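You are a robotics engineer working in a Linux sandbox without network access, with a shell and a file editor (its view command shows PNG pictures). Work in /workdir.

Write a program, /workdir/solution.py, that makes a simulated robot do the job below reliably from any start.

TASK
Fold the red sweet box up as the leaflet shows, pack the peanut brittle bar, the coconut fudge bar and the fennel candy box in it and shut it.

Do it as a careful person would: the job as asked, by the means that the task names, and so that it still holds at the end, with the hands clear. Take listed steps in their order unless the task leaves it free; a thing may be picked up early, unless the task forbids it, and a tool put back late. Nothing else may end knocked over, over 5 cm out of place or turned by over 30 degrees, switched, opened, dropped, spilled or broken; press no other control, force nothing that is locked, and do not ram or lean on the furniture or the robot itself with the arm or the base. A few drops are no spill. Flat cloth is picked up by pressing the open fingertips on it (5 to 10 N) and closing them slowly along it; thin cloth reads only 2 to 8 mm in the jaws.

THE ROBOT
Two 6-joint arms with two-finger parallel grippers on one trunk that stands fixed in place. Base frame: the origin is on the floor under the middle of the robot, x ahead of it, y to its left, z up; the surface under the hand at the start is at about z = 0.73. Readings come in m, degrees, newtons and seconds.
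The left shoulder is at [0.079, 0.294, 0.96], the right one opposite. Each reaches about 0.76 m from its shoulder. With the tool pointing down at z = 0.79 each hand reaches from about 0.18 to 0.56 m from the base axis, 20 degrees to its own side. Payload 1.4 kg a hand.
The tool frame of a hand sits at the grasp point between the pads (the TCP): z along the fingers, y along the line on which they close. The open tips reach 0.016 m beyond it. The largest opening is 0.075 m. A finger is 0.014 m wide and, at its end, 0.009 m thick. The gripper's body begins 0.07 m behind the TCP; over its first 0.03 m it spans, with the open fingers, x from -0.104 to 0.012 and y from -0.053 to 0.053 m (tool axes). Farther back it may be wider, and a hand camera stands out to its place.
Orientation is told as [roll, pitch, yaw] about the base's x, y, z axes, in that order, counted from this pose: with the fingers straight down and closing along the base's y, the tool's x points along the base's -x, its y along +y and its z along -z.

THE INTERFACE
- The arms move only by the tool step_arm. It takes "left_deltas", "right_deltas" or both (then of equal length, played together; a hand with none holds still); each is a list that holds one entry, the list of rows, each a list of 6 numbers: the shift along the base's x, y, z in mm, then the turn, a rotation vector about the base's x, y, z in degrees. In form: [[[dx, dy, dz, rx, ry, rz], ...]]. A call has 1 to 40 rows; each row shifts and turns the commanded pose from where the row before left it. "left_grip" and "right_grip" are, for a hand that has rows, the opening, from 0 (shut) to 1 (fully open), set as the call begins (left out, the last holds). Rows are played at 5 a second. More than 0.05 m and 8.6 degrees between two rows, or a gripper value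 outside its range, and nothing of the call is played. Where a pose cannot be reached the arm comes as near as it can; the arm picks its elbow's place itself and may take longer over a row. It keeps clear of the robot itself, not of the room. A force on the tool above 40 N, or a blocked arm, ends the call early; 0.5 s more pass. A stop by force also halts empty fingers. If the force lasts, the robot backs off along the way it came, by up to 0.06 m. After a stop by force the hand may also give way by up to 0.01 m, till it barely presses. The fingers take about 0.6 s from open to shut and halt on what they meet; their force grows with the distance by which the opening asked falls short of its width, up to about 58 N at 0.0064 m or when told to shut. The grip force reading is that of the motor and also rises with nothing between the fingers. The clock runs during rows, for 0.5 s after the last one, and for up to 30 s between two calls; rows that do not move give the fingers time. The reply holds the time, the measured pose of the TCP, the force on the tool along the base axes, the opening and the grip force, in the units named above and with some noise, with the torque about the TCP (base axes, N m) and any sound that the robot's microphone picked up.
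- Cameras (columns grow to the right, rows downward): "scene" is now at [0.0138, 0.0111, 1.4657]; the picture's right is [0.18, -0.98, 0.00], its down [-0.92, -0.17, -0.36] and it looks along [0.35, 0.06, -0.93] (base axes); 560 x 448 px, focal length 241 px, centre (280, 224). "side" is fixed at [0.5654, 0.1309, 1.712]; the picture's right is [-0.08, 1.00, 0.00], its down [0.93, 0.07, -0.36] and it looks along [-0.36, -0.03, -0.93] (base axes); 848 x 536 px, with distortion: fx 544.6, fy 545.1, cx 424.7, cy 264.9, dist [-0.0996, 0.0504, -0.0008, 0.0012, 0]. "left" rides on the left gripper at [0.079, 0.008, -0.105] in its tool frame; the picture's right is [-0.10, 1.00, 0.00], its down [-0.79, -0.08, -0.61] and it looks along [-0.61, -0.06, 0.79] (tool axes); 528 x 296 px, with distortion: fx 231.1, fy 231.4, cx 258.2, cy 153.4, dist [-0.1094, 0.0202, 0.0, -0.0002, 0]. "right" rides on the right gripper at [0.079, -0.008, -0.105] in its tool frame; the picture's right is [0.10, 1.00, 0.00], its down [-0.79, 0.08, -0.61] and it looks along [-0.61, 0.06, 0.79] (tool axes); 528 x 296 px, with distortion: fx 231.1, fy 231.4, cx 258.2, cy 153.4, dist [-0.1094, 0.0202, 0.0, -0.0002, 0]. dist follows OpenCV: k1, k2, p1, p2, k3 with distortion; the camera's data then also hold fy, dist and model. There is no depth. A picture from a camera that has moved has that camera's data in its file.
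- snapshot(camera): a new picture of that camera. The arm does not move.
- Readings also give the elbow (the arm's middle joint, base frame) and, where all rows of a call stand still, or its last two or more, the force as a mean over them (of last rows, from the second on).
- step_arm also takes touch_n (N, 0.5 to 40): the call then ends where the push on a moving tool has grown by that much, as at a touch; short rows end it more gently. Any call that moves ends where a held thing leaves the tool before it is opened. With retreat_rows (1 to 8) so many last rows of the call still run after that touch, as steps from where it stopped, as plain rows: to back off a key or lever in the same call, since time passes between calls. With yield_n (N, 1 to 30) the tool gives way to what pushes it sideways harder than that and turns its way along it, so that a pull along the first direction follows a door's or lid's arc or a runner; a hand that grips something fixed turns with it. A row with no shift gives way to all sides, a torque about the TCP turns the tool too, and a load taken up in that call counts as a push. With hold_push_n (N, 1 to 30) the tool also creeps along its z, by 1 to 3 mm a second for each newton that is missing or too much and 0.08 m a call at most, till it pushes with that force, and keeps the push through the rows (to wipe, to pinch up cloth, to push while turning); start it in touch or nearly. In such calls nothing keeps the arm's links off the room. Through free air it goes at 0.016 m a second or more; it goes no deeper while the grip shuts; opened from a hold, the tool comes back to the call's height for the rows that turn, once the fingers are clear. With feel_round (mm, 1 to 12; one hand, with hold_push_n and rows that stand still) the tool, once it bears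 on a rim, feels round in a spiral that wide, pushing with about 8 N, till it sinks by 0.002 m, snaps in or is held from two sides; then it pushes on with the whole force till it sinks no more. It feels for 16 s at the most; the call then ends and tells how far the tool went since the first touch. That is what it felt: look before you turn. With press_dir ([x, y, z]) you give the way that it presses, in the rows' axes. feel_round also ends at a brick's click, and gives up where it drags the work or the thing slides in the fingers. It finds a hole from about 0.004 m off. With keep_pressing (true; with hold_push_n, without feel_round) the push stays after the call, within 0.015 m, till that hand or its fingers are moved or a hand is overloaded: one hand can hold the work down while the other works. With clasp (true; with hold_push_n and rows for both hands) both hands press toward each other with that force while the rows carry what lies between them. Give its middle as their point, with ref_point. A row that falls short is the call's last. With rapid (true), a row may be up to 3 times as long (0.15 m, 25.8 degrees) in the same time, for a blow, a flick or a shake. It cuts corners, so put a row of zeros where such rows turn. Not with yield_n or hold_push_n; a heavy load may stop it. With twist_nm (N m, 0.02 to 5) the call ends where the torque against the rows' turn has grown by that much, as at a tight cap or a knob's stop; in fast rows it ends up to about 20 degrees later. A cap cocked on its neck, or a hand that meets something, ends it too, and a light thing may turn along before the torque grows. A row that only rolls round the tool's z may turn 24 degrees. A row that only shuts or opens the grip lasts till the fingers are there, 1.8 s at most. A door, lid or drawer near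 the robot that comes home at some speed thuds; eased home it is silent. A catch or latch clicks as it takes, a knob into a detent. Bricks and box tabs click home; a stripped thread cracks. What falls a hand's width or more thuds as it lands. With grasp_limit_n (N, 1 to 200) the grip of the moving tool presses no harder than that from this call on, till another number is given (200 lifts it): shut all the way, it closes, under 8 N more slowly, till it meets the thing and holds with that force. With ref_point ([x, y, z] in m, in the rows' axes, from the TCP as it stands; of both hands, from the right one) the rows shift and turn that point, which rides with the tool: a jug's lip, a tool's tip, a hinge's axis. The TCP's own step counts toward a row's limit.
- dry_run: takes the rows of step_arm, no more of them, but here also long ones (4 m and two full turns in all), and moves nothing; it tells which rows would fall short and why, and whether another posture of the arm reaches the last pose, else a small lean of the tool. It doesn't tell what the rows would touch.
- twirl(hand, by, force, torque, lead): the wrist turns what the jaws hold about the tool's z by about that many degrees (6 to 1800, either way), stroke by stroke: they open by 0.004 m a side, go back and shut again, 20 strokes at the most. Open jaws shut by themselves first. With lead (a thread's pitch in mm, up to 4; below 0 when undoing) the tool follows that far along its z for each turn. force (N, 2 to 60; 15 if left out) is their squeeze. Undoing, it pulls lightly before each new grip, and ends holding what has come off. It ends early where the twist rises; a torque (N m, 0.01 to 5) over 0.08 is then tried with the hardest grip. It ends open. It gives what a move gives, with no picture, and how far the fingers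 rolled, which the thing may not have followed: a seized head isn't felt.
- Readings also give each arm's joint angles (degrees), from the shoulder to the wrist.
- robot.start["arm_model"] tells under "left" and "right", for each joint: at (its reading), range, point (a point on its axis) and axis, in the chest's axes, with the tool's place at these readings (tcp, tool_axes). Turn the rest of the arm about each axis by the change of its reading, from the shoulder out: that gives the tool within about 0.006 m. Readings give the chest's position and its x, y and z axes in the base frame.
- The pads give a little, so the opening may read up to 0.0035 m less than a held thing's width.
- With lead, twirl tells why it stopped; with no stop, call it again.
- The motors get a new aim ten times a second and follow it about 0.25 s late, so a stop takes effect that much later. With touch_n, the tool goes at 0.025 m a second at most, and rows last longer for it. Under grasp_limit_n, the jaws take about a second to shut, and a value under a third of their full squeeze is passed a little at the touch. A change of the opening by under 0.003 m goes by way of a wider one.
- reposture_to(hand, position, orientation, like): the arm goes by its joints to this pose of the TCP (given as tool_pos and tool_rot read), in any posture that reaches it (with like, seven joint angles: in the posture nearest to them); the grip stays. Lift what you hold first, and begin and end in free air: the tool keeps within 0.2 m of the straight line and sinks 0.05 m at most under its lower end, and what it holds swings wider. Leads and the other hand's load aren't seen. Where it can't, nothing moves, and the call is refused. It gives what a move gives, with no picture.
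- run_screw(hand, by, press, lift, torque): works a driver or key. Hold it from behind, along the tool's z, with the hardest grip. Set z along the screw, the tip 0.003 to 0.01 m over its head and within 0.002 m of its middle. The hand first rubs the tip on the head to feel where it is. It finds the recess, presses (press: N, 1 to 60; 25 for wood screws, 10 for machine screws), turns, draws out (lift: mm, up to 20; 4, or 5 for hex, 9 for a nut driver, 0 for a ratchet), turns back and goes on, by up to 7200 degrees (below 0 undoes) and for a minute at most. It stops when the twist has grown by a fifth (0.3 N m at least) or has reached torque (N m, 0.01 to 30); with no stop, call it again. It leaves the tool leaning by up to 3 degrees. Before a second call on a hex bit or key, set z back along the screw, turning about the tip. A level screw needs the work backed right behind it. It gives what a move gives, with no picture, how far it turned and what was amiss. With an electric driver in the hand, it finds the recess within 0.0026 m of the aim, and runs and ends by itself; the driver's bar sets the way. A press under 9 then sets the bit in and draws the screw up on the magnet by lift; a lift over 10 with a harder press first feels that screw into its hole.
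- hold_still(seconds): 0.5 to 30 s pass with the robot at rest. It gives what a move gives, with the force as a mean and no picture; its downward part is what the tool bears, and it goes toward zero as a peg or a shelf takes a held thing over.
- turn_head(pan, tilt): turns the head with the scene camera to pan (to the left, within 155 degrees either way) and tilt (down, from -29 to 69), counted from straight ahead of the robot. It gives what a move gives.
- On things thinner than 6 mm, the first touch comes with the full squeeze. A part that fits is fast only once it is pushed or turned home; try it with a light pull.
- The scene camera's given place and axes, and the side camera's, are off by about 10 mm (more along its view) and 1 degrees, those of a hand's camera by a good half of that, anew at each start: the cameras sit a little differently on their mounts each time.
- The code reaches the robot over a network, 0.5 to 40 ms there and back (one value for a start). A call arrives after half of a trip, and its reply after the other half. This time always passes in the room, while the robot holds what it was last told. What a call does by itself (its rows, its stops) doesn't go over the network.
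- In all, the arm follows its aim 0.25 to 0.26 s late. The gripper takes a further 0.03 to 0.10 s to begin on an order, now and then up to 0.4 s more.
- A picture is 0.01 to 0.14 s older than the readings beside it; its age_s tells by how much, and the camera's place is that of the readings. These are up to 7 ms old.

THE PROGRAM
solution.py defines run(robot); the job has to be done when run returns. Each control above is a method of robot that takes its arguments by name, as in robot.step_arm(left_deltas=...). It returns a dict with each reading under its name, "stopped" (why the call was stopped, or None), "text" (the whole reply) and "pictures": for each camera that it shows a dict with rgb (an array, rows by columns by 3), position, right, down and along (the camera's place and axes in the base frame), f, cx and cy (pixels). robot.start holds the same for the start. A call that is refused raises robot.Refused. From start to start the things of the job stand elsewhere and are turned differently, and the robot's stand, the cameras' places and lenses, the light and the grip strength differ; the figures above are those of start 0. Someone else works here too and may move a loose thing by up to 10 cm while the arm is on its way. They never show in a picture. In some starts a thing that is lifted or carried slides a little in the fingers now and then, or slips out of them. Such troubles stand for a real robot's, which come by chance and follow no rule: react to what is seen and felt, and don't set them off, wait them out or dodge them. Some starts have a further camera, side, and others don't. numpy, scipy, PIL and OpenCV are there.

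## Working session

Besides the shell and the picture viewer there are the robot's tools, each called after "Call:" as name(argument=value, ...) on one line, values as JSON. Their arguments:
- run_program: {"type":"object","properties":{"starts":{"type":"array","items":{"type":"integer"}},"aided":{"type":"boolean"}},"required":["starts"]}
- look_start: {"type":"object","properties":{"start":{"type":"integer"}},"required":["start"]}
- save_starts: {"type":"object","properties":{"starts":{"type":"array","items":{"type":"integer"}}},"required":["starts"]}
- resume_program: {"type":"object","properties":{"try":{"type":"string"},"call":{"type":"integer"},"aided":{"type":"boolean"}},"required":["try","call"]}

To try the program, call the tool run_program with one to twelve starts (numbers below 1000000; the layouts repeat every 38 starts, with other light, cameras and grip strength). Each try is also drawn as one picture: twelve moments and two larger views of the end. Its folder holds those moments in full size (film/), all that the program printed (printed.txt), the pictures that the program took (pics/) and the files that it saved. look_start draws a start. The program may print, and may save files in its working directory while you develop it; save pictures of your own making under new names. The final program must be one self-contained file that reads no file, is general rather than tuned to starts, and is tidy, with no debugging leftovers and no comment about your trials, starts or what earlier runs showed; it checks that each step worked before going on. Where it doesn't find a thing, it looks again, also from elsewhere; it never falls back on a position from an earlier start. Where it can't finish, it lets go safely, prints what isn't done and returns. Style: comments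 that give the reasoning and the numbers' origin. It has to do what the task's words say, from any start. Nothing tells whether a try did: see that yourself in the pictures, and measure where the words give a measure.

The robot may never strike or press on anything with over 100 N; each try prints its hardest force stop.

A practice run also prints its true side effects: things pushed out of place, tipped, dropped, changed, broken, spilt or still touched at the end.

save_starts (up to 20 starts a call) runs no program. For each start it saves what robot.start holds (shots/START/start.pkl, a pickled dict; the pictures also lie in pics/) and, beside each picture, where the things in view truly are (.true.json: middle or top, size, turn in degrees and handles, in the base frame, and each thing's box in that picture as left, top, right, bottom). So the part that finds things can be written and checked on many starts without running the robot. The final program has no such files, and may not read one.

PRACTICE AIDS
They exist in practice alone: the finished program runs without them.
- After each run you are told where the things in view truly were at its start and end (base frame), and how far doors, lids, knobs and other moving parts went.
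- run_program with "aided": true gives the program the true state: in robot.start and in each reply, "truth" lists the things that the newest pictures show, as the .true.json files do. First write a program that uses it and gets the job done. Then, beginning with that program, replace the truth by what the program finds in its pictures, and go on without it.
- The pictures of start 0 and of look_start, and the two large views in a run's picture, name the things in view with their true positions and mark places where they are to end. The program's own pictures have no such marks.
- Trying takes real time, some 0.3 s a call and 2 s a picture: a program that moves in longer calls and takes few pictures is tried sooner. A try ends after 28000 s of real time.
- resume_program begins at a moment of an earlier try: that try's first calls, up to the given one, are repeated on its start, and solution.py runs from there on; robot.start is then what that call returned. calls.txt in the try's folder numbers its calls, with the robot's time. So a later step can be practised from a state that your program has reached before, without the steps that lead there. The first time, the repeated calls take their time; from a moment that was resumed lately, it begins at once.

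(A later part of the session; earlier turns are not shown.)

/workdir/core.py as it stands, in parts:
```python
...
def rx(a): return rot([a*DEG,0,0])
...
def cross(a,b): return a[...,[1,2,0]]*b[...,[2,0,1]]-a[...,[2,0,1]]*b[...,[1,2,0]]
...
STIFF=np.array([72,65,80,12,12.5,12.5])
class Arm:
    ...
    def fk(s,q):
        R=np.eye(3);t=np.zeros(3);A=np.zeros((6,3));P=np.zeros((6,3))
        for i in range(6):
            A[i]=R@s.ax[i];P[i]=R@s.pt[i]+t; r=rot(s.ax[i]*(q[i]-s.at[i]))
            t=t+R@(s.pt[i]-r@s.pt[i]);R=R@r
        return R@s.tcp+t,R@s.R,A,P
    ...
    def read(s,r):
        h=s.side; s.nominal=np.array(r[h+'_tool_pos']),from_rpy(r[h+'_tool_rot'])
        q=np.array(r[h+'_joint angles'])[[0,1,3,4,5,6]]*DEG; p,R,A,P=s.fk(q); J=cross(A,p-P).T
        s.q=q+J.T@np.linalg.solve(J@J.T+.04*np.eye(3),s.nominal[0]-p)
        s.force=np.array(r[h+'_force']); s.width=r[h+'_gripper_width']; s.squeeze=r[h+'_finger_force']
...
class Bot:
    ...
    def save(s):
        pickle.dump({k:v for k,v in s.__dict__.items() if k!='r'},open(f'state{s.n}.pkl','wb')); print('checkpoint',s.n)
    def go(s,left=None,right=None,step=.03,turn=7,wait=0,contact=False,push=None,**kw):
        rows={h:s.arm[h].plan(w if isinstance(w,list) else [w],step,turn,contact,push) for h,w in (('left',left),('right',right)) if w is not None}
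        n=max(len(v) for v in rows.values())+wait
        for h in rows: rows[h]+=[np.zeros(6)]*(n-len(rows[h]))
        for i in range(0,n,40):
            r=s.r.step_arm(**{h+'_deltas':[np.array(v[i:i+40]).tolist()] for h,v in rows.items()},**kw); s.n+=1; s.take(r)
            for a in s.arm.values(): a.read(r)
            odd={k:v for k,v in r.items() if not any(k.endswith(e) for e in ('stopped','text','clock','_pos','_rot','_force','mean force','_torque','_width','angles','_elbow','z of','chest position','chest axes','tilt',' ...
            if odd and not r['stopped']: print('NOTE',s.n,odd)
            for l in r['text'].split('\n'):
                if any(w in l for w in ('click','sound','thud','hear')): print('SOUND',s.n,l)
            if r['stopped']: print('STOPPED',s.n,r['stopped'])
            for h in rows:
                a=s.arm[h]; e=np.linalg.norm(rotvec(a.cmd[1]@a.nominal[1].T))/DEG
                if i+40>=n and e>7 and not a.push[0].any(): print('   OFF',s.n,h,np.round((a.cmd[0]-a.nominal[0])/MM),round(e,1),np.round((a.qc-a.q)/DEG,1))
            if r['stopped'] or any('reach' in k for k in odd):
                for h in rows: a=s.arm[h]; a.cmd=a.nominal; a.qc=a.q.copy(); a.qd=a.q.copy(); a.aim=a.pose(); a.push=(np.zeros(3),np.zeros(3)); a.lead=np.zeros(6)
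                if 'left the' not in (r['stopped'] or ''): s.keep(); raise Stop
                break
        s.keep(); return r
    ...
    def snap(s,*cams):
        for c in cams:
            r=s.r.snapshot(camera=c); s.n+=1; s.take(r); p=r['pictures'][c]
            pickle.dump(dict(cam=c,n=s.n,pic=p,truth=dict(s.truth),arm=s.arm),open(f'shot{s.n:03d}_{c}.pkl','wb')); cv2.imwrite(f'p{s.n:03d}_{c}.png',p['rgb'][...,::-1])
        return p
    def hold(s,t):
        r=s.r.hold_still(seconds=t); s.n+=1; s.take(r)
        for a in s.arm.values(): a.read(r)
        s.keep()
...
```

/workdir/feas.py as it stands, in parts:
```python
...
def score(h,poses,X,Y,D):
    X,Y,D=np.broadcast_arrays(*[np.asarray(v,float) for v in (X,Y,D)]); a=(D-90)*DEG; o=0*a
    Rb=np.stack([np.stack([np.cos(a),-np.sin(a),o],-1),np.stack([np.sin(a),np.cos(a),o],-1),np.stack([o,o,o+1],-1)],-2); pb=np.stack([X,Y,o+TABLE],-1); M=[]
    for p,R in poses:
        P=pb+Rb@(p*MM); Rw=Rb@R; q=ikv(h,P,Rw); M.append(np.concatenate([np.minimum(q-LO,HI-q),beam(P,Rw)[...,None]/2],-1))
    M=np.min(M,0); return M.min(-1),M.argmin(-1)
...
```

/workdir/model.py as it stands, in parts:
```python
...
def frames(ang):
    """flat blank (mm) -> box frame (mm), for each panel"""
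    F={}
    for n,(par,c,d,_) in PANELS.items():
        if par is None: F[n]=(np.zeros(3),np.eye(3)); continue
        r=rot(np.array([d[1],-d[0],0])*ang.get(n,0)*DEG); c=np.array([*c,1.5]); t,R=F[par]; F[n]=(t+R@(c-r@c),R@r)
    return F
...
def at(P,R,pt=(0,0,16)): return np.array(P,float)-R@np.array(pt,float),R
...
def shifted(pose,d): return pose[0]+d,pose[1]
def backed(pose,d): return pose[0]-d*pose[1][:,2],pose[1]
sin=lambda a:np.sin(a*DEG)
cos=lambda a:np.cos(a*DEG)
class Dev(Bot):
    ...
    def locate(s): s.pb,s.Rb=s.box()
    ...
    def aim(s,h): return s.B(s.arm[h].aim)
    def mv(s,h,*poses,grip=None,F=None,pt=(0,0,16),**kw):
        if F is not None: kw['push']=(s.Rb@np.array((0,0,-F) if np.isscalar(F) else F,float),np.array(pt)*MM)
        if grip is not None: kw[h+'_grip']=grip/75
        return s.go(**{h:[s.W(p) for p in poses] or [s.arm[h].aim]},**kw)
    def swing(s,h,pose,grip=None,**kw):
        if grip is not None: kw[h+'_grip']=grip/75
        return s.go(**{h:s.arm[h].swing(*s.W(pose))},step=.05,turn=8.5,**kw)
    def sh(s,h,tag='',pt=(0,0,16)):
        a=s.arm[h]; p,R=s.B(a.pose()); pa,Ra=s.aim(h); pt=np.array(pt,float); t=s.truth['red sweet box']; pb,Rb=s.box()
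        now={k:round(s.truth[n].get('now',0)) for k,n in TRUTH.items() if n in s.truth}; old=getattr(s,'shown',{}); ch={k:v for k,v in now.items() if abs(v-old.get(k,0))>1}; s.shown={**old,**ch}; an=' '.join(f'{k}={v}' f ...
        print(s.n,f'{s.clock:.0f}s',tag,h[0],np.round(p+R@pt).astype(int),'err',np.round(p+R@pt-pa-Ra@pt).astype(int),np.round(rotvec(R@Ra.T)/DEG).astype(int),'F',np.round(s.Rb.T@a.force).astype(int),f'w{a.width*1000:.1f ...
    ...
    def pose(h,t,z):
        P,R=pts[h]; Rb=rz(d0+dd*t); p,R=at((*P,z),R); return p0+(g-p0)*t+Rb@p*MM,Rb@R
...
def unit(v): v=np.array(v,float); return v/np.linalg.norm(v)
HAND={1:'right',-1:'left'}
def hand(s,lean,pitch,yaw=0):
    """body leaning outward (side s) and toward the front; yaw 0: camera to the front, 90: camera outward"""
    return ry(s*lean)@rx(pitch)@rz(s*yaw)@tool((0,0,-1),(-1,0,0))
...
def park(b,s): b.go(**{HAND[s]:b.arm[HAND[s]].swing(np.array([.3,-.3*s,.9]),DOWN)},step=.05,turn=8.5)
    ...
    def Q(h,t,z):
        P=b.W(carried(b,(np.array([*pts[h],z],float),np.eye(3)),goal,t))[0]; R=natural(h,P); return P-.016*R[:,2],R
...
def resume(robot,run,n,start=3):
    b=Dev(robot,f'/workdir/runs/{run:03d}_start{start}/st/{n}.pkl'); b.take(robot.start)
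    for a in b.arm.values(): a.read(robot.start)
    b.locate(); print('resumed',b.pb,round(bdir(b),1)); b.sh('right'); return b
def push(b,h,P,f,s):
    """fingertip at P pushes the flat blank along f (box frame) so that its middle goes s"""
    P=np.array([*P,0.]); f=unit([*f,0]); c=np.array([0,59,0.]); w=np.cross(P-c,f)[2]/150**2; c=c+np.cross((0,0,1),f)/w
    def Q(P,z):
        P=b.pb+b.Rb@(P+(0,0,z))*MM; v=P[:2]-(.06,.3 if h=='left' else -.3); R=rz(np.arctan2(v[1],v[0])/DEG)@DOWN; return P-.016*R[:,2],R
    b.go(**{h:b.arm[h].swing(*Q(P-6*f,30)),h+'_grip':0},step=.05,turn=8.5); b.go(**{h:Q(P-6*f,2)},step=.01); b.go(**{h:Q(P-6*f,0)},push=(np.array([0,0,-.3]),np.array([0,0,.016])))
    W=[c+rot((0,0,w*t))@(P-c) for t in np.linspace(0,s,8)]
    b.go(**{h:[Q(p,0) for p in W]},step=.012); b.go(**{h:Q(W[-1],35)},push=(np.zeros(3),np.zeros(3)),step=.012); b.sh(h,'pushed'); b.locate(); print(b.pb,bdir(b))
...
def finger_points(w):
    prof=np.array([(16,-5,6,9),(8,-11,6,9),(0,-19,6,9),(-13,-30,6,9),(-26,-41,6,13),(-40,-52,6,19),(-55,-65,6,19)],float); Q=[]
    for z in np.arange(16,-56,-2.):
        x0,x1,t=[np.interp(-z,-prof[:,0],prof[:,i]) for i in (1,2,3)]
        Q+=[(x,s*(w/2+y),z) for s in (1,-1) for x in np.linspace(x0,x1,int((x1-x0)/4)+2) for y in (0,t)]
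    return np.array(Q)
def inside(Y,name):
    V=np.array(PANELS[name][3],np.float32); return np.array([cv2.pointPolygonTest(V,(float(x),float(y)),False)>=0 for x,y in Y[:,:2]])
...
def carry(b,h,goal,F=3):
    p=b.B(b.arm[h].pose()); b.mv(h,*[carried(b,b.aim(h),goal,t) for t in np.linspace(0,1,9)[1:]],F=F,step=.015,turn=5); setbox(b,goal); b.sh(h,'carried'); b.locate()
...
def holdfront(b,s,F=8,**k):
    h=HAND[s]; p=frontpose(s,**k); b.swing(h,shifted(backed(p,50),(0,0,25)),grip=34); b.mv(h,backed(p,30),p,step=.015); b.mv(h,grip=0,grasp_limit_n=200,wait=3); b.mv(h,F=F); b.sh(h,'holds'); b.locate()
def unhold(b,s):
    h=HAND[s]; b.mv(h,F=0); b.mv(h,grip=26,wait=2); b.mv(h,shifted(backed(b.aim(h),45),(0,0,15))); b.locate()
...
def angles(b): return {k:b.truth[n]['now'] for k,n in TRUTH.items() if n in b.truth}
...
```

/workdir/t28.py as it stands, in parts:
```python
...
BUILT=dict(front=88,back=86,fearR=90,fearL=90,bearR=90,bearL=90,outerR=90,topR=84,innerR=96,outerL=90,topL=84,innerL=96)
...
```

Call:
resume_program(try="runs/078_start3", call=282, aided=true)

```text
start 3: the program ran to its end; ended at 599 s after 31 calls; force stops 0; side effects: sweet box front is still touched; picture: runs/079_start3/film.png
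truly, at the start (base frame, m): red sweet box middle [0.414, -0.085, 0.731], turned -94.0 degrees; peanut brittle bar middle [0.222, 0.152, 0.738], turned 72.0 degrees; red sweet box inside top [0.418, -0.085, 0.733], turned -94.0 degrees; coconut fudge bar middle [0.377, 0.342, 0.738], turned -89.0 degrees; fennel candy box middle [0.375, 0.215, 0.739], turned -135.0 degrees; red sweet box front wall middle [0.323, -0.079, 0.731], turned to 0.0 degrees (shut 90.0, open 0.0); red sweet box right front ear middle [0.316, -0.195, 0.731], turned to -0.0 degrees (shut 90.0, open 0.0); red sweet box left front ear middle [0.332, 0.037, 0.731], turned to -0.0 degrees (shut 90.0, open 0.0); red sweet box right outer wall middle [0.405, -0.211, 0.731], turned to -0.0 degrees (shut 90.0, open 0.0); red sweet box left outer wall middle [0.422, 0.041, 0.731], turned to -0.0 degrees (shut 90.0, open 0.0); red sweet box right wall top middle [0.403, -0.246, 0.731], turned to 0.0 degrees (shut 90.0, open 0.0); red sweet box back wall middle [0.505, -0.091, 0.731], turned to -0.0 degrees (shut 90.0, open 0.0); red sweet box left wall top middle [0.425, 0.077, 0.731], turned to 0.0 degrees (shut 90.0, open 0.0); red sweet box right inner wall middle [0.4, -0.282, 0.731], turned to 0.0 degrees (shut 90.0, open 0.0); red sweet box right back ear middle [0.496, -0.207, 0.731], turned to 0.0 degrees (shut 90.0, open 0.0); red sweet box left back ear middle [0.512, 0.025, 0.731], turned to 0.0 degrees (shut 90.0, open 0.0)
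truly, at the end (base frame, m): red sweet box middle [0.394, -0.086, 0.732], turned -103.0 degrees; peanut brittle bar middle [0.222, 0.152, 0.738], turned 72.0 degrees; red sweet box inside top [0.398, -0.087, 0.733], turned -103.0 degrees; coconut fudge bar middle [0.377, 0.342, 0.738], turned -89.0 degrees; fennel candy box middle [0.375, 0.215, 0.739], turned -135.0 degrees; red sweet box left front ear middle [0.384, 0.009, 0.762], turned to 89.5 degrees (shut 90.0, open 0.0); red sweet box front wall middle [0.337, -0.073, 0.764], turned to 91.2 degrees (shut 90.0, open 0.0); red sweet box left wall top middle [0.415, 0.001, 0.797], turned to 82.3 degrees (shut 90.0, open 0.0); red sweet box left inner wall middle [0.414, -0.002, 0.765], turned to 97.0 degrees (shut 90.0, open 0.0); red sweet box left outer wall middle [0.416, 0.005, 0.764], turned to 89.6 degrees (shut 90.0, open 0.0); red sweet box right lid wing middle [0.418, -0.201, 0.854], turned to 0.4 degrees (shut 90.0, open 0.0); red sweet box back wall middle [0.451, -0.1, 0.764], turned to 91.2 degrees (shut 90.0, open 0.0); red sweet box left lid wing middle [0.466, 0.006, 0.854], turned to 1.3 degrees (shut 90.0, open 0.0); red sweet box right wall top middle [0.374, -0.174, 0.797], turned to 83.1 degrees (shut 90.0, open 0.0); red sweet box lid middle [0.443, -0.098, 0.853], turned to 6.7 degrees (shut 90.0, open 0.0); red sweet box right inner wall middle [0.374, -0.171, 0.765], turned to 96.2 degrees (shut 90.0, open 0.0)
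truly, parts that move: red sweet box front wall turns from 90 (shut) to 0 (open) degrees: 0 at the start, 0 to 91.2 on the way, 91.2 at the end; red sweet box right front ear turns from 90 (shut) to 0 (open) degrees: -0 at the start, -0 to -0 on the way, -0 at the end; red sweet box left front ear turns from 90 (shut) to 0 (open) degrees: -0 at the start, -0 to 89.7 on the way, 89.5 at the end; red sweet box right outer wall turns from 90 (shut) to 0 (open) degrees: -0 at the start, -0 to 89.6 on the way, 89.6 at the end; red sweet box left outer wall turns from 90 (shut) to 0 (open) degrees: -0 at the start, -0 to 90 on the way, 89.6 at the end; red sweet box right wall top turns from 90 (shut) to 0 (open) degrees: 0 at the start, 0 to 83.1 on the way, 83.1 at the end; red sweet box back wall turns from 90 (shut) to 0 (open) degrees: -0 at the start, -0 to 91.2 on the way, 91.2 at the end; red sweet box left wall top turns from 90 (shut) to 0 (open) degrees: 0 at the start, 0 to 97.4 on the way, 82.3 at the end
resumed [ 0.41 -0.12  0.73] -4.9
282 544s  r [ 43 -57  45] err [ 3 -1  0] [-1  0  0] F [0 0 0] w2.6/60  | box [0 0 2] 0.0 0
283 546s carried r [ 42 -58  44] err [ 1 -2 -1] [-1  0  1] F [ 0 -1  0] w2.6/60  | box [-2 -2  2] 1.1 0
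285 553s at l [-119   88  131] err [0 0 0] [0 0 0] F [-2 -5  1] w55.2/0  | box [0 0 2] 0.3 0
286 554s wing 30 l [-121   49  129] err [ 0 -3 -4] [-1  0  0] F [-1  7 -2] w55.1/0 back=89 lid=5 wingL=10 | box [-1 -5  2] 0.9 0
287 556s wing 80 l [-94  42 135] err [ 0 14  0] [2 0 1] F [-1  6 -1] w55.1/0 back=91 lid=11 wingL=12 | box [ 1 -5  2] 0.6 0
288 558s wing 135 l [-56  57 150] err [ 1 23 15] [ 5 -2  1] F [-6 -4  2] w55.1/0 lid=6 wingL=1 | box [ 2 -5  2] 0.6 0
289 559s shut l [-49  80 150] err [-3 16 17] [ 2 -2  1] F [-8 -2  4] w0.2/44 lid=-1 flap=2 wingL=-3 | box [ 6 -1  2] -1.1 0
292 567s out l [-117   66  140] err [ 4 12  8] [ 3 -1  0] F [ 3  4 -1] w59.7/0 lid=12 wingL=8 | box [-2 -6  2] 2.2 0
302 578s holds l [-44 -59  45] err [2 0 0] [ 0 -1  0] F [ 2  1 10] w2.2/60 lid=5 wingL=1 | box [2 0 2] 0.3 0
303 581s carried l [-41 -70  45] err [  7 -12   0] [-2 -1 -1] F [ 1 -6 10] w2.2/60  | box [  8 -13   2] -1.0 1
305 584s at r [ 97  93 151] err [-22  16  18] [3 5 1] F [ 3  7 -2] w55.4/0  | box [-1  0  2] -0.3 1
306 586s wing 30 r [ 97  52 150] err [-24  10  18] [2 5 1] F [ 3  5 -1] w55.4/0 lid=9 wingR=7 | box [0 0 2] -0.3 1
307 588s wing 80 r [ 69  40 154] err [-24  23  22] [6 6 1] F [2 5 1] w55.4/0 lid=17 | box [ 0 -1  3] -0.3 1
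308 589s wing 135 r [ 41  59 158] err [-17  36  26] [8 6 0] F [ 6 -3  4] w55.4/0 lid=11 wingR=0 | box [-6  4  3] -0.9 1
309 591s shut r [ 34  80 157] err [-12  27  25] [ 4  5 -1] F [6 3 5] w0.2/46 lid=6 | box [-12   8   2] 2.0 0
   OFF 311 right [-30.  -6. -22.] 7.3 [ 0.1 -0.7  1.7  9.1  2.2 -4. ]
   OFF 312 right [-25. -14. -24.] 8.2 [-1.9  1.7  0.2  8.7  3.9 -4. ]
312 598s out r [100  69 157] err [-21  26  25] [7 5 1] F [-3 -2  1] w59.7/0 lid=19 wingR=8 | box [-11   6   2] -0.0 0
checkpoint 313
```

```bash
cd /workdir
python3 - <<'E'
s=open('core.py').read()
s=s.replace("for h in rows: a=s.arm[h]; a.cmd=a.nominal;","for h in (s.arm if r['stopped'] else rows): a=s.arm[h]; a.cmd=a.nominal;")
open('core.py','w').write(s)
E
cat >> model.py <<'E'
def resync(b,h):
    a=b.arm[h]; a.cmd=a.nominal; a.qc=a.q.copy(); a.qd=a.q.copy(); a.aim=a.pose(); a.push=(np.zeros(3),np.zeros(3)); a.lead=np.zeros(6)
def insist(b,h,pt,d,cap=8,tol=2.5):
    """raise the push along d (box frame) till the point has got to its aim"""
    a=b.arm[h]; d=b.Rb@unit(d); pt=np.array(pt,float)
    for _ in range(3):
        p,R=a.pose(); e=(a.aim[0]+a.aim[1]@pt*MM-p-R@pt*MM)@d; _,_,A,P=a.fk(a.q); j=cross(A,p+R@pt*MM-P)@d; F=a.push[0]+d*e/(j@(j/STIFF))
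        if abs(e)<tol*MM or np.linalg.norm(F)>cap: break
        b.mv(h,F=b.Rb.T@F,pt=pt)
    return a.push[0]@d
def wing(b,s,lean=62,w=55,r=46,v=181):
    h=HAND[s]; n='wingR' if s>0 else 'wingL'; A=angles(b); A['lid']=0; Rh=rx(A['back']-90)@hand(s,lean,0,90); sg=-np.sign(Rh[1,1]); TP=np.array((0,sg*(w/2+4.5),16))
    def P(a):
        t,R=frames({**A,n:a,'lid':8*cos(max(a,0)),'back':A['back']+4*max(cos(a),0)})[n]; Q=finger_points(w); Q=Q[Q[:,1]*sg>0]; Y=(Q-TP)@Rh.T@R+(s*(82+r),v,0); off=Y[inside(Y,n),2].max()
        return at(t+R@np.array([s*(82+r),v,-off]),Rh,TP)
    b.swing(h,shifted(backed(P(-30),40),(s*30,0,0)),grip=w); b.mv(h,P(-30),step=.015); b.sh(h,'at',TP); F=4
    for a0,a1 in ((-30,20),(20,50),(50,90),(90,135)):
        d=np.array([-s*sin(a1),-cos(a1),0]); b.mv(h,*[P(a) for a in np.linspace(a0,a1,5)[1:]],F=d*F,pt=TP,step=.012); F=insist(b,h,TP,d); b.sh(h,f'wing {a1} {F:.1f}',TP)
    t,R=frames(A)['lid']; C=at(t+R@(s*42,v,5),Rh)
    b.mv(h,C,F=0,grip=0,grasp_limit_n=200,wait=4); b.sh(h,'shut'); b.hold(4)
    b.mv(h,grip=60,wait=2); b.mv(h,shifted(b.aim(h),(s*75,-10,0)),step=.015); b.sh(h,'out'); b.mv(h,backed(b.aim(h),40)); b.locate()
E
cat > solution.py <<'E'
import sys; sys.path.insert(0,'/workdir')
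from model import *
@guard
def run(robot):
    b=resume(robot,78,282); resync(b,'right')
    carry(b,'right',(.38,-.11,2),8); wing(b,-1); unhold(b,1); b.mv('right',shifted(b.aim('right'),(70,0,0)))
    b.mv('left',shifted(b.aim('left'),(0,-90,0))); holdfront(b,-1); carry(b,'left',(.40,-.09,-12),8); wing(b,1); b.save()
E
```

```text
(no output)
```

Call:
resume_program(try="runs/078_start3", call=282, aided=true)

```text
start 3: the program ran to its end; ended at 611 s after 45 calls; force stops 0; side effects: sweet box front is still touched; picture: runs/080_start3/film.png
truly, at the start (base frame, m): red sweet box middle [0.414, -0.085, 0.731], turned -94.0 degrees; peanut brittle bar middle [0.222, 0.152, 0.738], turned 72.0 degrees; red sweet box inside top [0.418, -0.085, 0.733], turned -94.0 degrees; coconut fudge bar middle [0.377, 0.342, 0.738], turned -89.0 degrees; fennel candy box middle [0.375, 0.215, 0.739], turned -135.0 degrees; red sweet box front wall middle [0.323, -0.079, 0.731], turned to 0.0 degrees (shut 90.0, open 0.0); red sweet box right front ear middle [0.316, -0.195, 0.731], turned to -0.0 degrees (shut 90.0, open 0.0); red sweet box left front ear middle [0.332, 0.037, 0.731], turned to -0.0 degrees (shut 90.0, open 0.0); red sweet box right outer wall middle [0.405, -0.211, 0.731], turned to -0.0 degrees (shut 90.0, open 0.0); red sweet box left outer wall middle [0.422, 0.041, 0.731], turned to -0.0 degrees (shut 90.0, open 0.0); red sweet box right wall top middle [0.403, -0.246, 0.731], turned to 0.0 degrees (shut 90.0, open 0.0); red sweet box back wall middle [0.505, -0.091, 0.731], turned to -0.0 degrees (shut 90.0, open 0.0); red sweet box left wall top middle [0.425, 0.077, 0.731], turned to 0.0 degrees (shut 90.0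, open 0.0); red sweet box right inner wall middle [0.4, -0.282, 0.731], turned to 0.0 degrees (shut 90.0, open 0.0); red sweet box right back ear middle [0.496, -0.207, 0.731], turned to 0.0 degrees (shut 90.0, open 0.0); red sweet box left back ear middle [0.512, 0.025, 0.731], turned to 0.0 degrees (shut 90.0, open 0.0)
truly, at the end (base frame, m): red sweet box middle [0.393, -0.092, 0.734], turned -103.0 degrees; peanut brittle bar middle [0.222, 0.152, 0.738], turned 72.0 degrees; red sweet box inside top [0.397, -0.093, 0.736], turned -103.0 degrees; coconut fudge bar middle [0.377, 0.342, 0.738], turned -89.0 degrees; fennel candy box middle [0.375, 0.215, 0.739], turned -135.0 degrees; red sweet box left front ear middle [0.382, 0.003, 0.762], turned to 89.5 degrees (shut 90.0, open 0.0); red sweet box front wall middle [0.336, -0.078, 0.766], turned to 91.2 degrees (shut 90.0, open 0.0); red sweet box left wall top middle [0.414, -0.003, 0.797], turned to 82.3 degrees (shut 90.0, open 0.0); red sweet box left inner wall middle [0.413, -0.007, 0.766], turned to 97.0 degrees (shut 90.0, open 0.0); red sweet box left outer wall middle [0.414, 0.0, 0.764], turned to 89.6 degrees (shut 90.0, open 0.0); red sweet box right lid wing middle [0.424, -0.176, 0.861], turned to 101.0 degrees (shut 90.0, open 0.0); red sweet box right wall top middle [0.372, -0.178, 0.802], turned to 83.1 degrees (shut 90.0, open 0.0); red sweet box left lid wing middle [0.46, -0.025, 0.857], turned to 100.7 degrees (shut 90.0, open 0.0); red sweet box back wall middle [0.454, -0.106, 0.767], turned to 83.7 degrees (shut 90.0, open 0.0); red sweet box right back ear middle [0.407, -0.187, 0.77], turned to 89.6 degrees (shut 90.0, open 0.0); red sweet box right outer wall middle [0.371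, -0.182, 0.769], turned to 89.6 degrees (shut 90.0, open 0.0)
truly, parts that move: red sweet box front wall turns from 90 (shut) to 0 (open) degrees: 0 at the start, 0 to 91.2 on the way, 91.2 at the end; red sweet box right front ear turns from 90 (shut) to 0 (open) degrees: -0 at the start, -0 to -0 on the way, -0 at the end; red sweet box left front ear turns from 90 (shut) to 0 (open) degrees: -0 at the start, -0 to 89.5 on the way, 89.5 at the end; red sweet box right outer wall turns from 90 (shut) to 0 (open) degrees: -0 at the start, -0 to 89.6 on the way, 89.6 at the end; red sweet box left outer wall turns from 90 (shut) to 0 (open) degrees: -0 at the start, -0 to 89.6 on the way, 89.6 at the end; red sweet box right wall top turns from 90 (shut) to 0 (open) degrees: 0 at the start, 0 to 83.1 on the way, 83.1 at the end; red sweet box back wall turns from 90 (shut) to 0 (open) degrees: -0 at the start, -0 to 91.2 on the way, 83.7 at the end; red sweet box left wall top turns from 90 (shut) to 0 (open) degrees: 0 at the start, 0 to 82.3 on the way, 82.3 at the end
resumed [ 0.41 -0.12  0.73] -4.9
282 544s  r [ 43 -57  45] err [ 3 -1  0] [-1  0  0] F [0 0 0] w2.6/60  | box [0 0 2] 0.0 0
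283 546s carried r [ 44 -49  43] err [-1  9  0] [2 0 0] F [-1  2  4] w2.6/60  | box [-2 11  4] 0.4 3
285 553s at l [-116   84  126] err [ 0 -1 -2] [0 0 0] F [-3 -7  0] w55.2/0  | box [ 1 -1  4] 0.0 2
289 557s wing 20 -0.1 l [-126   41  124] err [1 0 2] [0 0 0] F [ 0 -2  0] w55.3/0 back=91 lid=3 wingL=7 | box [-1 -4  5] 1.5 3
292 560s wing 50 3.7 l [-117   27  120] err [-1  3 -1] [1 1 0] F [-2  2 -2] w55.2/0 lid=6 wingL=27 | box [ 0 -5  5] 1.5 3
293 561s wing 90 3.7 l [-85  21 122] err [ 0  0 -5] [0 1 0] F [-5 -1  0] w55.2/0 lid=-1 wingL=92 | box [ 3 -4  4] 0.3 3
297 565s wing 135 -0.6 l [-53  37 131] err [1 1 2] [-1  0  0] F [-1 -3  2] w55.3/0 back=84 wingL=131 | box [ 6 -3  2] -1.2 0
298 566s shut l [-46  65 124] err [-4  1  1] [ 0  0 -1] F [-6 -1  3] w5.6/60 lid=3 wingL=172 | box [ 6 -4  1] -0.6 0
301 574s out l [-116   54  124] err [1 1 1] [0 0 0] F [ 3  5 -2] w60.1/0 lid=-1 wingL=101 | box [ 6 -4  2] -0.6 0
311 586s holds l [-42 -59  47] err [4 0 2] [ 0 -1  0] F [-1  0 15] w2.5/60  | box [-1  1  2] 0.3 0
312 588s carried l [-31 -72  48] err [ 14 -12   3] [-2 -3 -2] F [ 1 -5  9] w2.3/60  | box [ 16 -15   5] -2.3 2
314 592s at r [117  89 126] err [ 2 -2  0] [0 0 0] F [-1 -1  0] w55.4/0  | box [-1  0  5] -0.2 2
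318 596s wing 20 0.0 r [123  47 123] err [-4  0  1] [1 0 1] F [-1  3 -1] w55.2/0 back=90 wingR=11 | box [ 0 -2  5] -1.9 2
320 598s wing 50 2.4 r [117  32 121] err [ 1  2 -1] [1 0 0] F [ 3  3 -1] w55.1/0 wingR=31 | box [-2 -1  5] -1.3 2
321 599s wing 90 2.4 r [ 88  22 123] err [ 2 -4 -4] [-1 -1  0] F [ 3  3 -2] w55.4/0 wingR=78 | box [-4  0  5] -1.0 2
322 601s wing 135 2.4 r [ 57  43 125] err [ 4  1 -4] [ 0 -1  0] F [ 2 -6  1] w55.4/0 lid=-5 wingR=124 | box [-9  5  5] 0.6 2
323 602s shut r [ 53  78 122] err [11  9 -1] [ 1 -1 -1] F [7 4 1] w4.1/60 lid=0 flap=-3 wingR=172 | box [-11   7   4] 0.7 2
326 610s out r [119  57 120] err [ 2 -2 -3] [-1 -1  0] F [-1 -2  0] w60.2/0 back=84 flap=-1 wingR=101 | box [-13   8   4] 1.0 2
checkpoint 327
```

```bash
cd /workdir
cat > t29.py <<'E'
exec(open('/workdir/t28.py').read().split('for s in')[0])
def flappose(s,l,f,lean,yaw,x=0,r=35):
    t,R=frames({**BUILT,'lid':l,'flap':f})['flap']; return at(t+R@(s*x,238.5+r,1.5),R@rx(-90)@hand(s,lean,0,yaw))
def closepose(s,l,f,lean,pit,yaw,w=45,r=33):
    t,R=frames({**BUILT,'lid':l,'flap':f})['flap']; Rh=rx(pit)@hand(s,lean,0,yaw); return at(t+R@(0,238.5+r,0),Rh,(0,-np.sign(Rh[1,1])*(w/2+2),16))
for s in (1,-1):
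  for box in [(.39,-.09,-13),(.41,-.11,0),(.44,-.11,0),(.44,-.2,0),(.42,-.11,-30*s),(.40,-.1,-50*s)]:
    o=f'{s} {box} '
    for lean in (0,25,50):
      for yaw in (90,-90):
        m=[score(HAND[s],[flappose(s,l,f,lean,yaw)],*box) for l,f in ((0,0),(-10,70),(-10,85),(-10,100))]
        c=score(HAND[s],[closepose(s,l,f,lean,p,yaw) for l,f,p in ((0,45,15),(0,120,15),(62,110,20),(90,90,20))],*box)
        o+=f'| {lean},{yaw}: '+''.join(f'{a:.0f}{"abcdefB"[j]}' for a,j in m)+f' C{c[0]:.0f}{"abcdefB"[c[1]]}'
    print(o)
E
python3 t29.py
```

```text
1 (0.39, -0.09, -13) | 0,90: -87c42e30e17d C18d| 0,-90: -5f-7f2f1d C-23f| 25,90: 18d38c28c-2d C39c| 25,-90: 1f8f16f-12d C-10f| 50,90: 43e26c18c-13d C22c| 50,-90: 1f14f16d-9d C-4f
1 (0.41, -0.11, 0) | 0,90: -92c52c39c7d C20d| 0,-90: -9d11f17f-5d C-0f| 25,90: 3d37c25c-6d C38d| 25,-90: 12d20f23f-7d C13f| 50,90: 20d34c24c-8d C31c| 50,-90: 23f25f26f2d C22f
1 (0.44, -0.11, 0) | 0,90: -103c52f44f10d C15d| 0,-90: -89c12f18f-0d C2f| 25,90: -86c43f31c-1d C34d| 25,-90: 4d21f23f-1d C14f| 50,90: 13d38f28d-2d C38c| 50,-90: 20d25f26f8d C22f
1 (0.44, -0.2, 0) | 0,90: -89c43f31c-0d C24d| 0,-90: -16d22f24c-7d C18f| 25,90: -10d35f23c-8d C32d| 25,-90: -1d30f29f-2d C30f| 50,90: -3d26f27f-3d C25f| 50,-90: 2d30e28e11d C31d
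1 (0.42, -0.11, -30) | 0,90: -90c36e22e12e C11d| 0,-90: -17f-25f-16f15f C-39f| 25,90: 24d46c37c6d C46d| 25,-90: -12f-2f9f-7d C-26f| 50,90: 49e28c21d-9d C24c| 50,-90: -16f6f13d-12d C-20f
1 (0.4, -0.1, -50) | 0,90: -5d20d13d-30d C8d| 0,-90: -38f-55f-38f-14d C-59f| 25,90: 37d37e23e14e C37B| 25,-90: -37f-28f-15f4d C-57f| 50,90: 54c29c24c-5d C23B| 50,-90: -42f-7f7f-19d C-46f
-1 (0.39, -0.09, -13) | 0,90: -143c50e39B22B C-109c| 0,-90: -121c3f12f17d C-87c| 25,90: -115c49f41f15d C1c| 25,-90: -94c13f19f11d C-1f| 50,90: -87c45f34d10d C42c| 50,-90: 4f15f21f16d C2f
-1 (0.41, -0.11, 0) | 0,90: -155c34c31e25e C-125c| 0,-90: -125c-10f1f22f C-95c| 25,90: -116c58f47f23d C-87c| 25,-90: -89c4f13f15d C-16f| 50,90: 8c52f36d14d C46c| 50,-90: -15f8f16f15d C-14f
-1 (0.44, -0.11, 0) | 0,90: -166c26c33e28e C-134c| 0,-90: -136c-7f4f22f C-104c| 25,90: -128c56f45f26d C-96c| 25,-90: -100c5f14f19d C-13f| 50,90: -90c51f38d17d C33c| 50,-90: -13f9f17f19d C-12f
-1 (0.44, -0.2, 0) | 0,90: -204c-107c-89c9c C-171c| 0,-90: -167c-13f-1f21f C-135c| 25,90: -156c33c48f32f C-125c| 25,-90: -122c1f12f24f C-96c| 50,90: -111c54f43f29d C-87c| 50,-90: -86c6f15f25f C-19f
-1 (0.42, -0.11, 30) | 0,90: -144c-109c-107c-118c C-131c| 0,-90: -104c-58f-59f-33f C-92c| 25,90: -94c41e28e21e C2c| 25,-90: -41f-23f-7f19f C-50f| 50,90: 55c61e42d20d C39B| 50,-90: -47f-7f8f10d C-42f
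-1 (0.4, -0.1, 50) | 0,90: -119c-130c-140c-152c C-120c| 0,-90: -62f-92c-100c-109c C-54f| 25,90: 26c23c15e2e C25c| 25,-90: -60f-60f-59f-46f C-62f| 50,90: 75c38e29e20B C23B| 50,-90: -58f-23f-4f12d C-61f
```

```bash
cd /workdir; cat >> model.py <<'E'
def flapfold(b,s,lean=35,r=33):
    h=HAND[s]; A=angles(b)
    def P(l,f):
        t,R=frames({**A,'lid':l,'flap':f})['flap']; return at(t+R@(0,238.5+r,1.5),R@rx(-90)@hand(s,lean,0,90))
    p=P(A['lid'],0); b.swing(h,shifted(backed(p,40),(0,0,25)),grip=40); b.mv(h,backed(p,30),p,step=.015); b.mv(h,grip=0,grasp_limit_n=200,wait=3); b.sh(h,'shut')
    b.mv(h,F=6); b.mv(h,*[P(-6*t,88*t) for t in np.linspace(0,1,9)[1:]],turn=6,step=.012); b.sh(h,'88'); b.hold(3)
    b.mv(h,*[P(-6+6*t,88-40*t) for t in np.linspace(0,1,5)[1:]],F=0); b.mv(h,grip=34,wait=2); b.mv(h,backed(b.aim(h),55)); b.sh(h,'free'); b.locate()
def shut(b,s,lean=35,r=33,w=46,pit=18):
    h=HAND[s]; A=angles(b); Rh=rx(pit)@hand(s,lean,0,90); sg=-np.sign(Rh[1,1]); TP=np.array((0,sg*(w/2+4.5),16))
    def P(l,f):
        t,R=frames({**A,'lid':l,'flap':f})['flap']; Q=finger_points(w); Q=Q[Q[:,1]*sg>0]; Y=(Q-TP)@Rh.T@R+(0,238.5+r,0); off=Y[inside(Y,'flap'),2].max()
        return at(t+R@np.array([0,238.5+r,-off]),Rh,TP)
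    def go(K0,K1,F,n=5):
        K0,K1=np.array(K0,float),np.array(K1,float); a=A['back']+K1[0]; d=np.array([0,-cos(a),-sin(a)])*F[0]+np.array([0,-sin(a),cos(a)])*F[1]
        b.mv(h,*[P(*(K0+(K1-K0)*t)) for t in np.linspace(0,1,n)[1:]],F=d,pt=TP,step=.01); b.sh(h,f'lid {K1}',TP)
    K=(A['lid'],A['flap']); p=P(*K); b.swing(h,shifted(p,(0,-15,45)),grip=w); b.mv(h,shifted(p,(0,-5,8)),p,step=.015); b.sh(h,'at',TP)
    go(K,(0,85),(6,0)); go((0,85),(2,120),(8,0)); b.hold(2); go((2,120),(30,114),(5,1.5)); go((30,114),(55,112),(5,1.5)); go((55,112),(65,109),(5,1.5)); go((65,109),(73,104),(5,1.5))
    B=(0,-sg*(w/2+4.5),16); p,R=b.B(b.arm[h].pose()); Q=p+R@B; B=(0,-sg*42,16); v=np.hypot(Q[1]-63,Q[2]-68)
    b.mv(h,at(Q,Rh,B),grip=75,F=3,pt=B,step=.004); b.sh(h,'open',B)
    b.mv(h,at((0,-5,78),Rh,B),at((0,-5,68),Rh,B),F=8,pt=B,step=.005); b.sh(h,'down',B); b.hold(5); b.sh(h,'held',B)
    b.mv(h,shifted(b.aim(h),(0,-5,70)),F=0,step=.015); b.sh(h,'free',B); b.hold(10); b.sh(h); print({k:round(v,1) for k,v in angles(b).items()})
E
cat > solution.py <<'E'
import sys; sys.path.insert(0,'/workdir')
from model import *
@guard
def run(robot):
    b=resume(robot,80,327)
    unhold(b,-1); park(b,-1); b.locate(); flapfold(b,1); b.save(); shut(b,1); b.snap('side','scene')
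E
```

```text
(no output)
```

Call:
resume_program(try="runs/080_start3", call=327, aided=true)

```text
start 3: the program ran to its end; ended at 675 s after 29 calls; force stops 0; side effects: sweet box flap is still touched; picture: runs/081_start3/film.png
truly, at the start (base frame, m): red sweet box middle [0.414, -0.085, 0.731], turned -94.0 degrees; peanut brittle bar middle [0.222, 0.152, 0.738], turned 72.0 degrees; red sweet box inside top [0.418, -0.085, 0.733], turned -94.0 degrees; coconut fudge bar middle [0.377, 0.342, 0.738], turned -89.0 degrees; fennel candy box middle [0.375, 0.215, 0.739], turned -135.0 degrees; red sweet box front wall middle [0.323, -0.079, 0.731], turned to 0.0 degrees (shut 90.0, open 0.0); red sweet box right front ear middle [0.316, -0.195, 0.731], turned to -0.0 degrees (shut 90.0, open 0.0); red sweet box left front ear middle [0.332, 0.037, 0.731], turned to -0.0 degrees (shut 90.0, open 0.0); red sweet box right outer wall middle [0.405, -0.211, 0.731], turned to -0.0 degrees (shut 90.0, open 0.0); red sweet box left outer wall middle [0.422, 0.041, 0.731], turned to -0.0 degrees (shut 90.0, open 0.0); red sweet box right wall top middle [0.403, -0.246, 0.731], turned to 0.0 degrees (shut 90.0, open 0.0); red sweet box back wall middle [0.505, -0.091, 0.731], turned to -0.0 degrees (shut 90.0, open 0.0); red sweet box left wall top middle [0.425, 0.077, 0.731], turned to 0.0 degrees (shut 90.0, open 0.0); red sweet box right inner wall middle [0.4, -0.282, 0.731], turned to 0.0 degrees (shut 90.0, open 0.0); red sweet box right back ear middle [0.496, -0.207, 0.731], turned to 0.0 degrees (shut 90.0, open 0.0); red sweet box left back ear middle [0.512, 0.025, 0.731], turned to 0.0 degrees (shut 90.0, open 0.0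)
truly, at the end (base frame, m): red sweet box middle [0.396, -0.1, 0.731], turned -105.0 degrees; peanut brittle bar middle [0.222, 0.152, 0.738], turned 72.0 degrees; coconut fudge bar middle [0.377, 0.342, 0.738], turned -89.0 degrees; fennel candy box middle [0.375, 0.215, 0.739], turned -135.0 degrees; red sweet box tuck flap middle [0.334, -0.084, 0.85], turned to 56.0 degrees (shut 90.0, open 0.0); red sweet box lid middle [0.406, -0.103, 0.829], turned to 54.6 degrees (shut 90.0, open 0.0); red sweet box front wall middle [0.34, -0.085, 0.764], turned to 91.2 degrees (shut 90.0, open 0.0); red sweet box right lid wing middle [0.373, -0.174, 0.81], turned to 100.6 degrees (shut 90.0, open 0.0); red sweet box left lid wing middle [0.413, -0.024, 0.81], turned to 100.5 degrees (shut 90.0, open 0.0); red sweet box right wall top middle [0.373, -0.187, 0.797], turned to 83.1 degrees (shut 90.0, open 0.0); red sweet box left wall top middle [0.419, -0.013, 0.797], turned to 82.3 degrees (shut 90.0, open 0.0); red sweet box left front ear middle [0.388, -0.005, 0.762], turned to 89.5 degrees (shut 90.0, open 0.0); red sweet box right inner wall middle [0.374, -0.183, 0.765], turned to 96.3 degrees (shut 90.0, open 0.0); red sweet box left inner wall middle [0.418, -0.016, 0.765], turned to 97.0 degrees (shut 90.0, open 0.0); red sweet box right outer wall middle [0.372, -0.19, 0.764], turned to 89.6 degrees (shut 90.0, open 0.0); red sweet box left outer wall middle [0.42, -0.01, 0.764], turned to 89.6 degrees (shut 90.0, open 0.0)
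truly, parts that move: red sweet box front wall turns from 90 (shut) to 0 (open) degrees: 0 at the start, 0 to 91.2 on the way, 91.2 at the end; red sweet box right front ear turns from 90 (shut) to 0 (open) degrees: -0 at the start, -0 to -0 on the way, -0 at the end; red sweet box left front ear turns from 90 (shut) to 0 (open) degrees: -0 at the start, -0 to 89.5 on the way, 89.5 at the end; red sweet box right outer wall turns from 90 (shut) to 0 (open) degrees: -0 at the start, -0 to 89.6 on the way, 89.6 at the end; red sweet box left outer wall turns from 90 (shut) to 0 (open) degrees: -0 at the start, -0 to 89.6 on the way, 89.6 at the end; red sweet box right wall top turns from 90 (shut) to 0 (open) degrees: 0 at the start, 0 to 83.1 on the way, 83.1 at the end; red sweet box back wall turns from 90 (shut) to 0 (open) degrees: -0 at the start, -0 to 91.2 on the way, 90 at the end; red sweet box left wall top turns from 90 (shut) to 0 (open) degrees: 0 at the start, 0 to 82.3 on the way, 82.3 at the end
resumed [ 0.39 -0.09  0.73] -13.3
327 611s  r [167  50 141] err [ 0 -2 -1] [0 0 0] F [-2 -4  0] w60.0/0  | box [0 0 4] 0.0 2
334 624s shut r [ -1  77 210] err [-1 -3 -3] [-1 -1  0] F [-1  2  0] w1.8/60  | box [-1 -2  2] -0.3 0
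336 629s 88 r [  0  57 186] err [ 0 -1  0] [ 1  0 -1] F [0 1 8] w1.8/60 lid=6 flap=85 | box [ 0 -3  9] -0.3 8
340 637s free r [ 32  24 239] err [ 0 -1  1] [0 0 0] F [-4  3  1] w33.9/0 lid=1 flap=47 | box [-1 -2  1] -0.3 0
checkpoint 340
342 641s at r [  0  60 209] err [ 0  0 -1] [0 0 0] F [-2 -2  2] w46.0/0  | box [0 0 1] 0.4 0
343 642s lid [ 0. 85.] r [  0  35 183] err [  0 -12  -9] [-3 -1  0] F [-3  3  6] w45.8/0 lid=8 flap=91 | box [0 0 1] 0.4 0
344 643s lid [  2. 120.] r [ -1  31 167] err [ -1 -11  -4] [-3 -1  0] F [ 1  0 12] w45.8/0 lid=26 flap=115 | box [ 0  1 10] -0.0 8
346 648s lid [ 30. 114.] r [ 17 -14 133] err [ 17  -6 -18] [-3 -4 -1] F [-1  4  3] w46.3/2 back=87 lid=41 flap=95 | box [11 34  4] 1.0 3
347 650s lid [ 55. 112.] r [ 11 -29 105] err [11  9 -8] [ 1 -2 -2] F [0 1 4] w46.0/1 back=90 lid=57 flap=84 | box [ 7 37  1] -0.0 0
348 652s lid [ 65. 109.] r [  9 -32  90] err [ 9 14 -4] [ 2 -2 -3] F [ 2 -1  3] w46.0/1 lid=66 flap=78 | box [ 6 37  1] -0.0 0
349 653s lid [ 73. 104.] r [  7 -33  78] err [ 7 19 -1] [ 3 -1 -3] F [1 0 3] w46.0/1 lid=73 flap=76 | box [ 6 38  1] -0.0 0
350 654s open r [12 17 91] err [ 3 -1 -7] [ 0 -1  0] F [-2  1  0] w75.2/0 lid=76 flap=64 | box [ 7 37  1] -0.0 0
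351 657s down r [ 6  8 75] err [ 6 13  7] [ 3  0 -3] F [ 6 -4 17] w75.2/0 lid=87 flap=44 | box [ 3 32  1] -1.0 0
352 662s held r [ 6  9 75] err [ 6 14  7] [ 3  0 -3] F [ 4 -2 16] w75.2/0 flap=40 | box [ 2 32  1] -1.0 0
353 664s free r [  4  -9 138] err [4 1 0] [ 0 -1 -1] F [ 2 -2 -2] w75.2/0 lid=55 flap=56 | box [9 6 1] -2.0 0
354 675s  r [  2 -49 126] err [2 1 1] [ 0 -1 -1] F [ 0  1 -3] w75.2/0  | box [9 6 1] -2.0 0
{'front': 91.2, 'back': 90.0, 'lid': 54.6, 'flap': 56.0, 'fearR': 89.5, 'bearR': 89.6, 'outerR': 89.6, 'topR': 83.1, 'innerR': 96.3, 'wingR': 100.6, 'fearL': 89.5, 'bearL': 89.5, 'outerL': 89.6, 'topL': 82.3, 'innerL': 97.0, 'wingL': 100.5}
```

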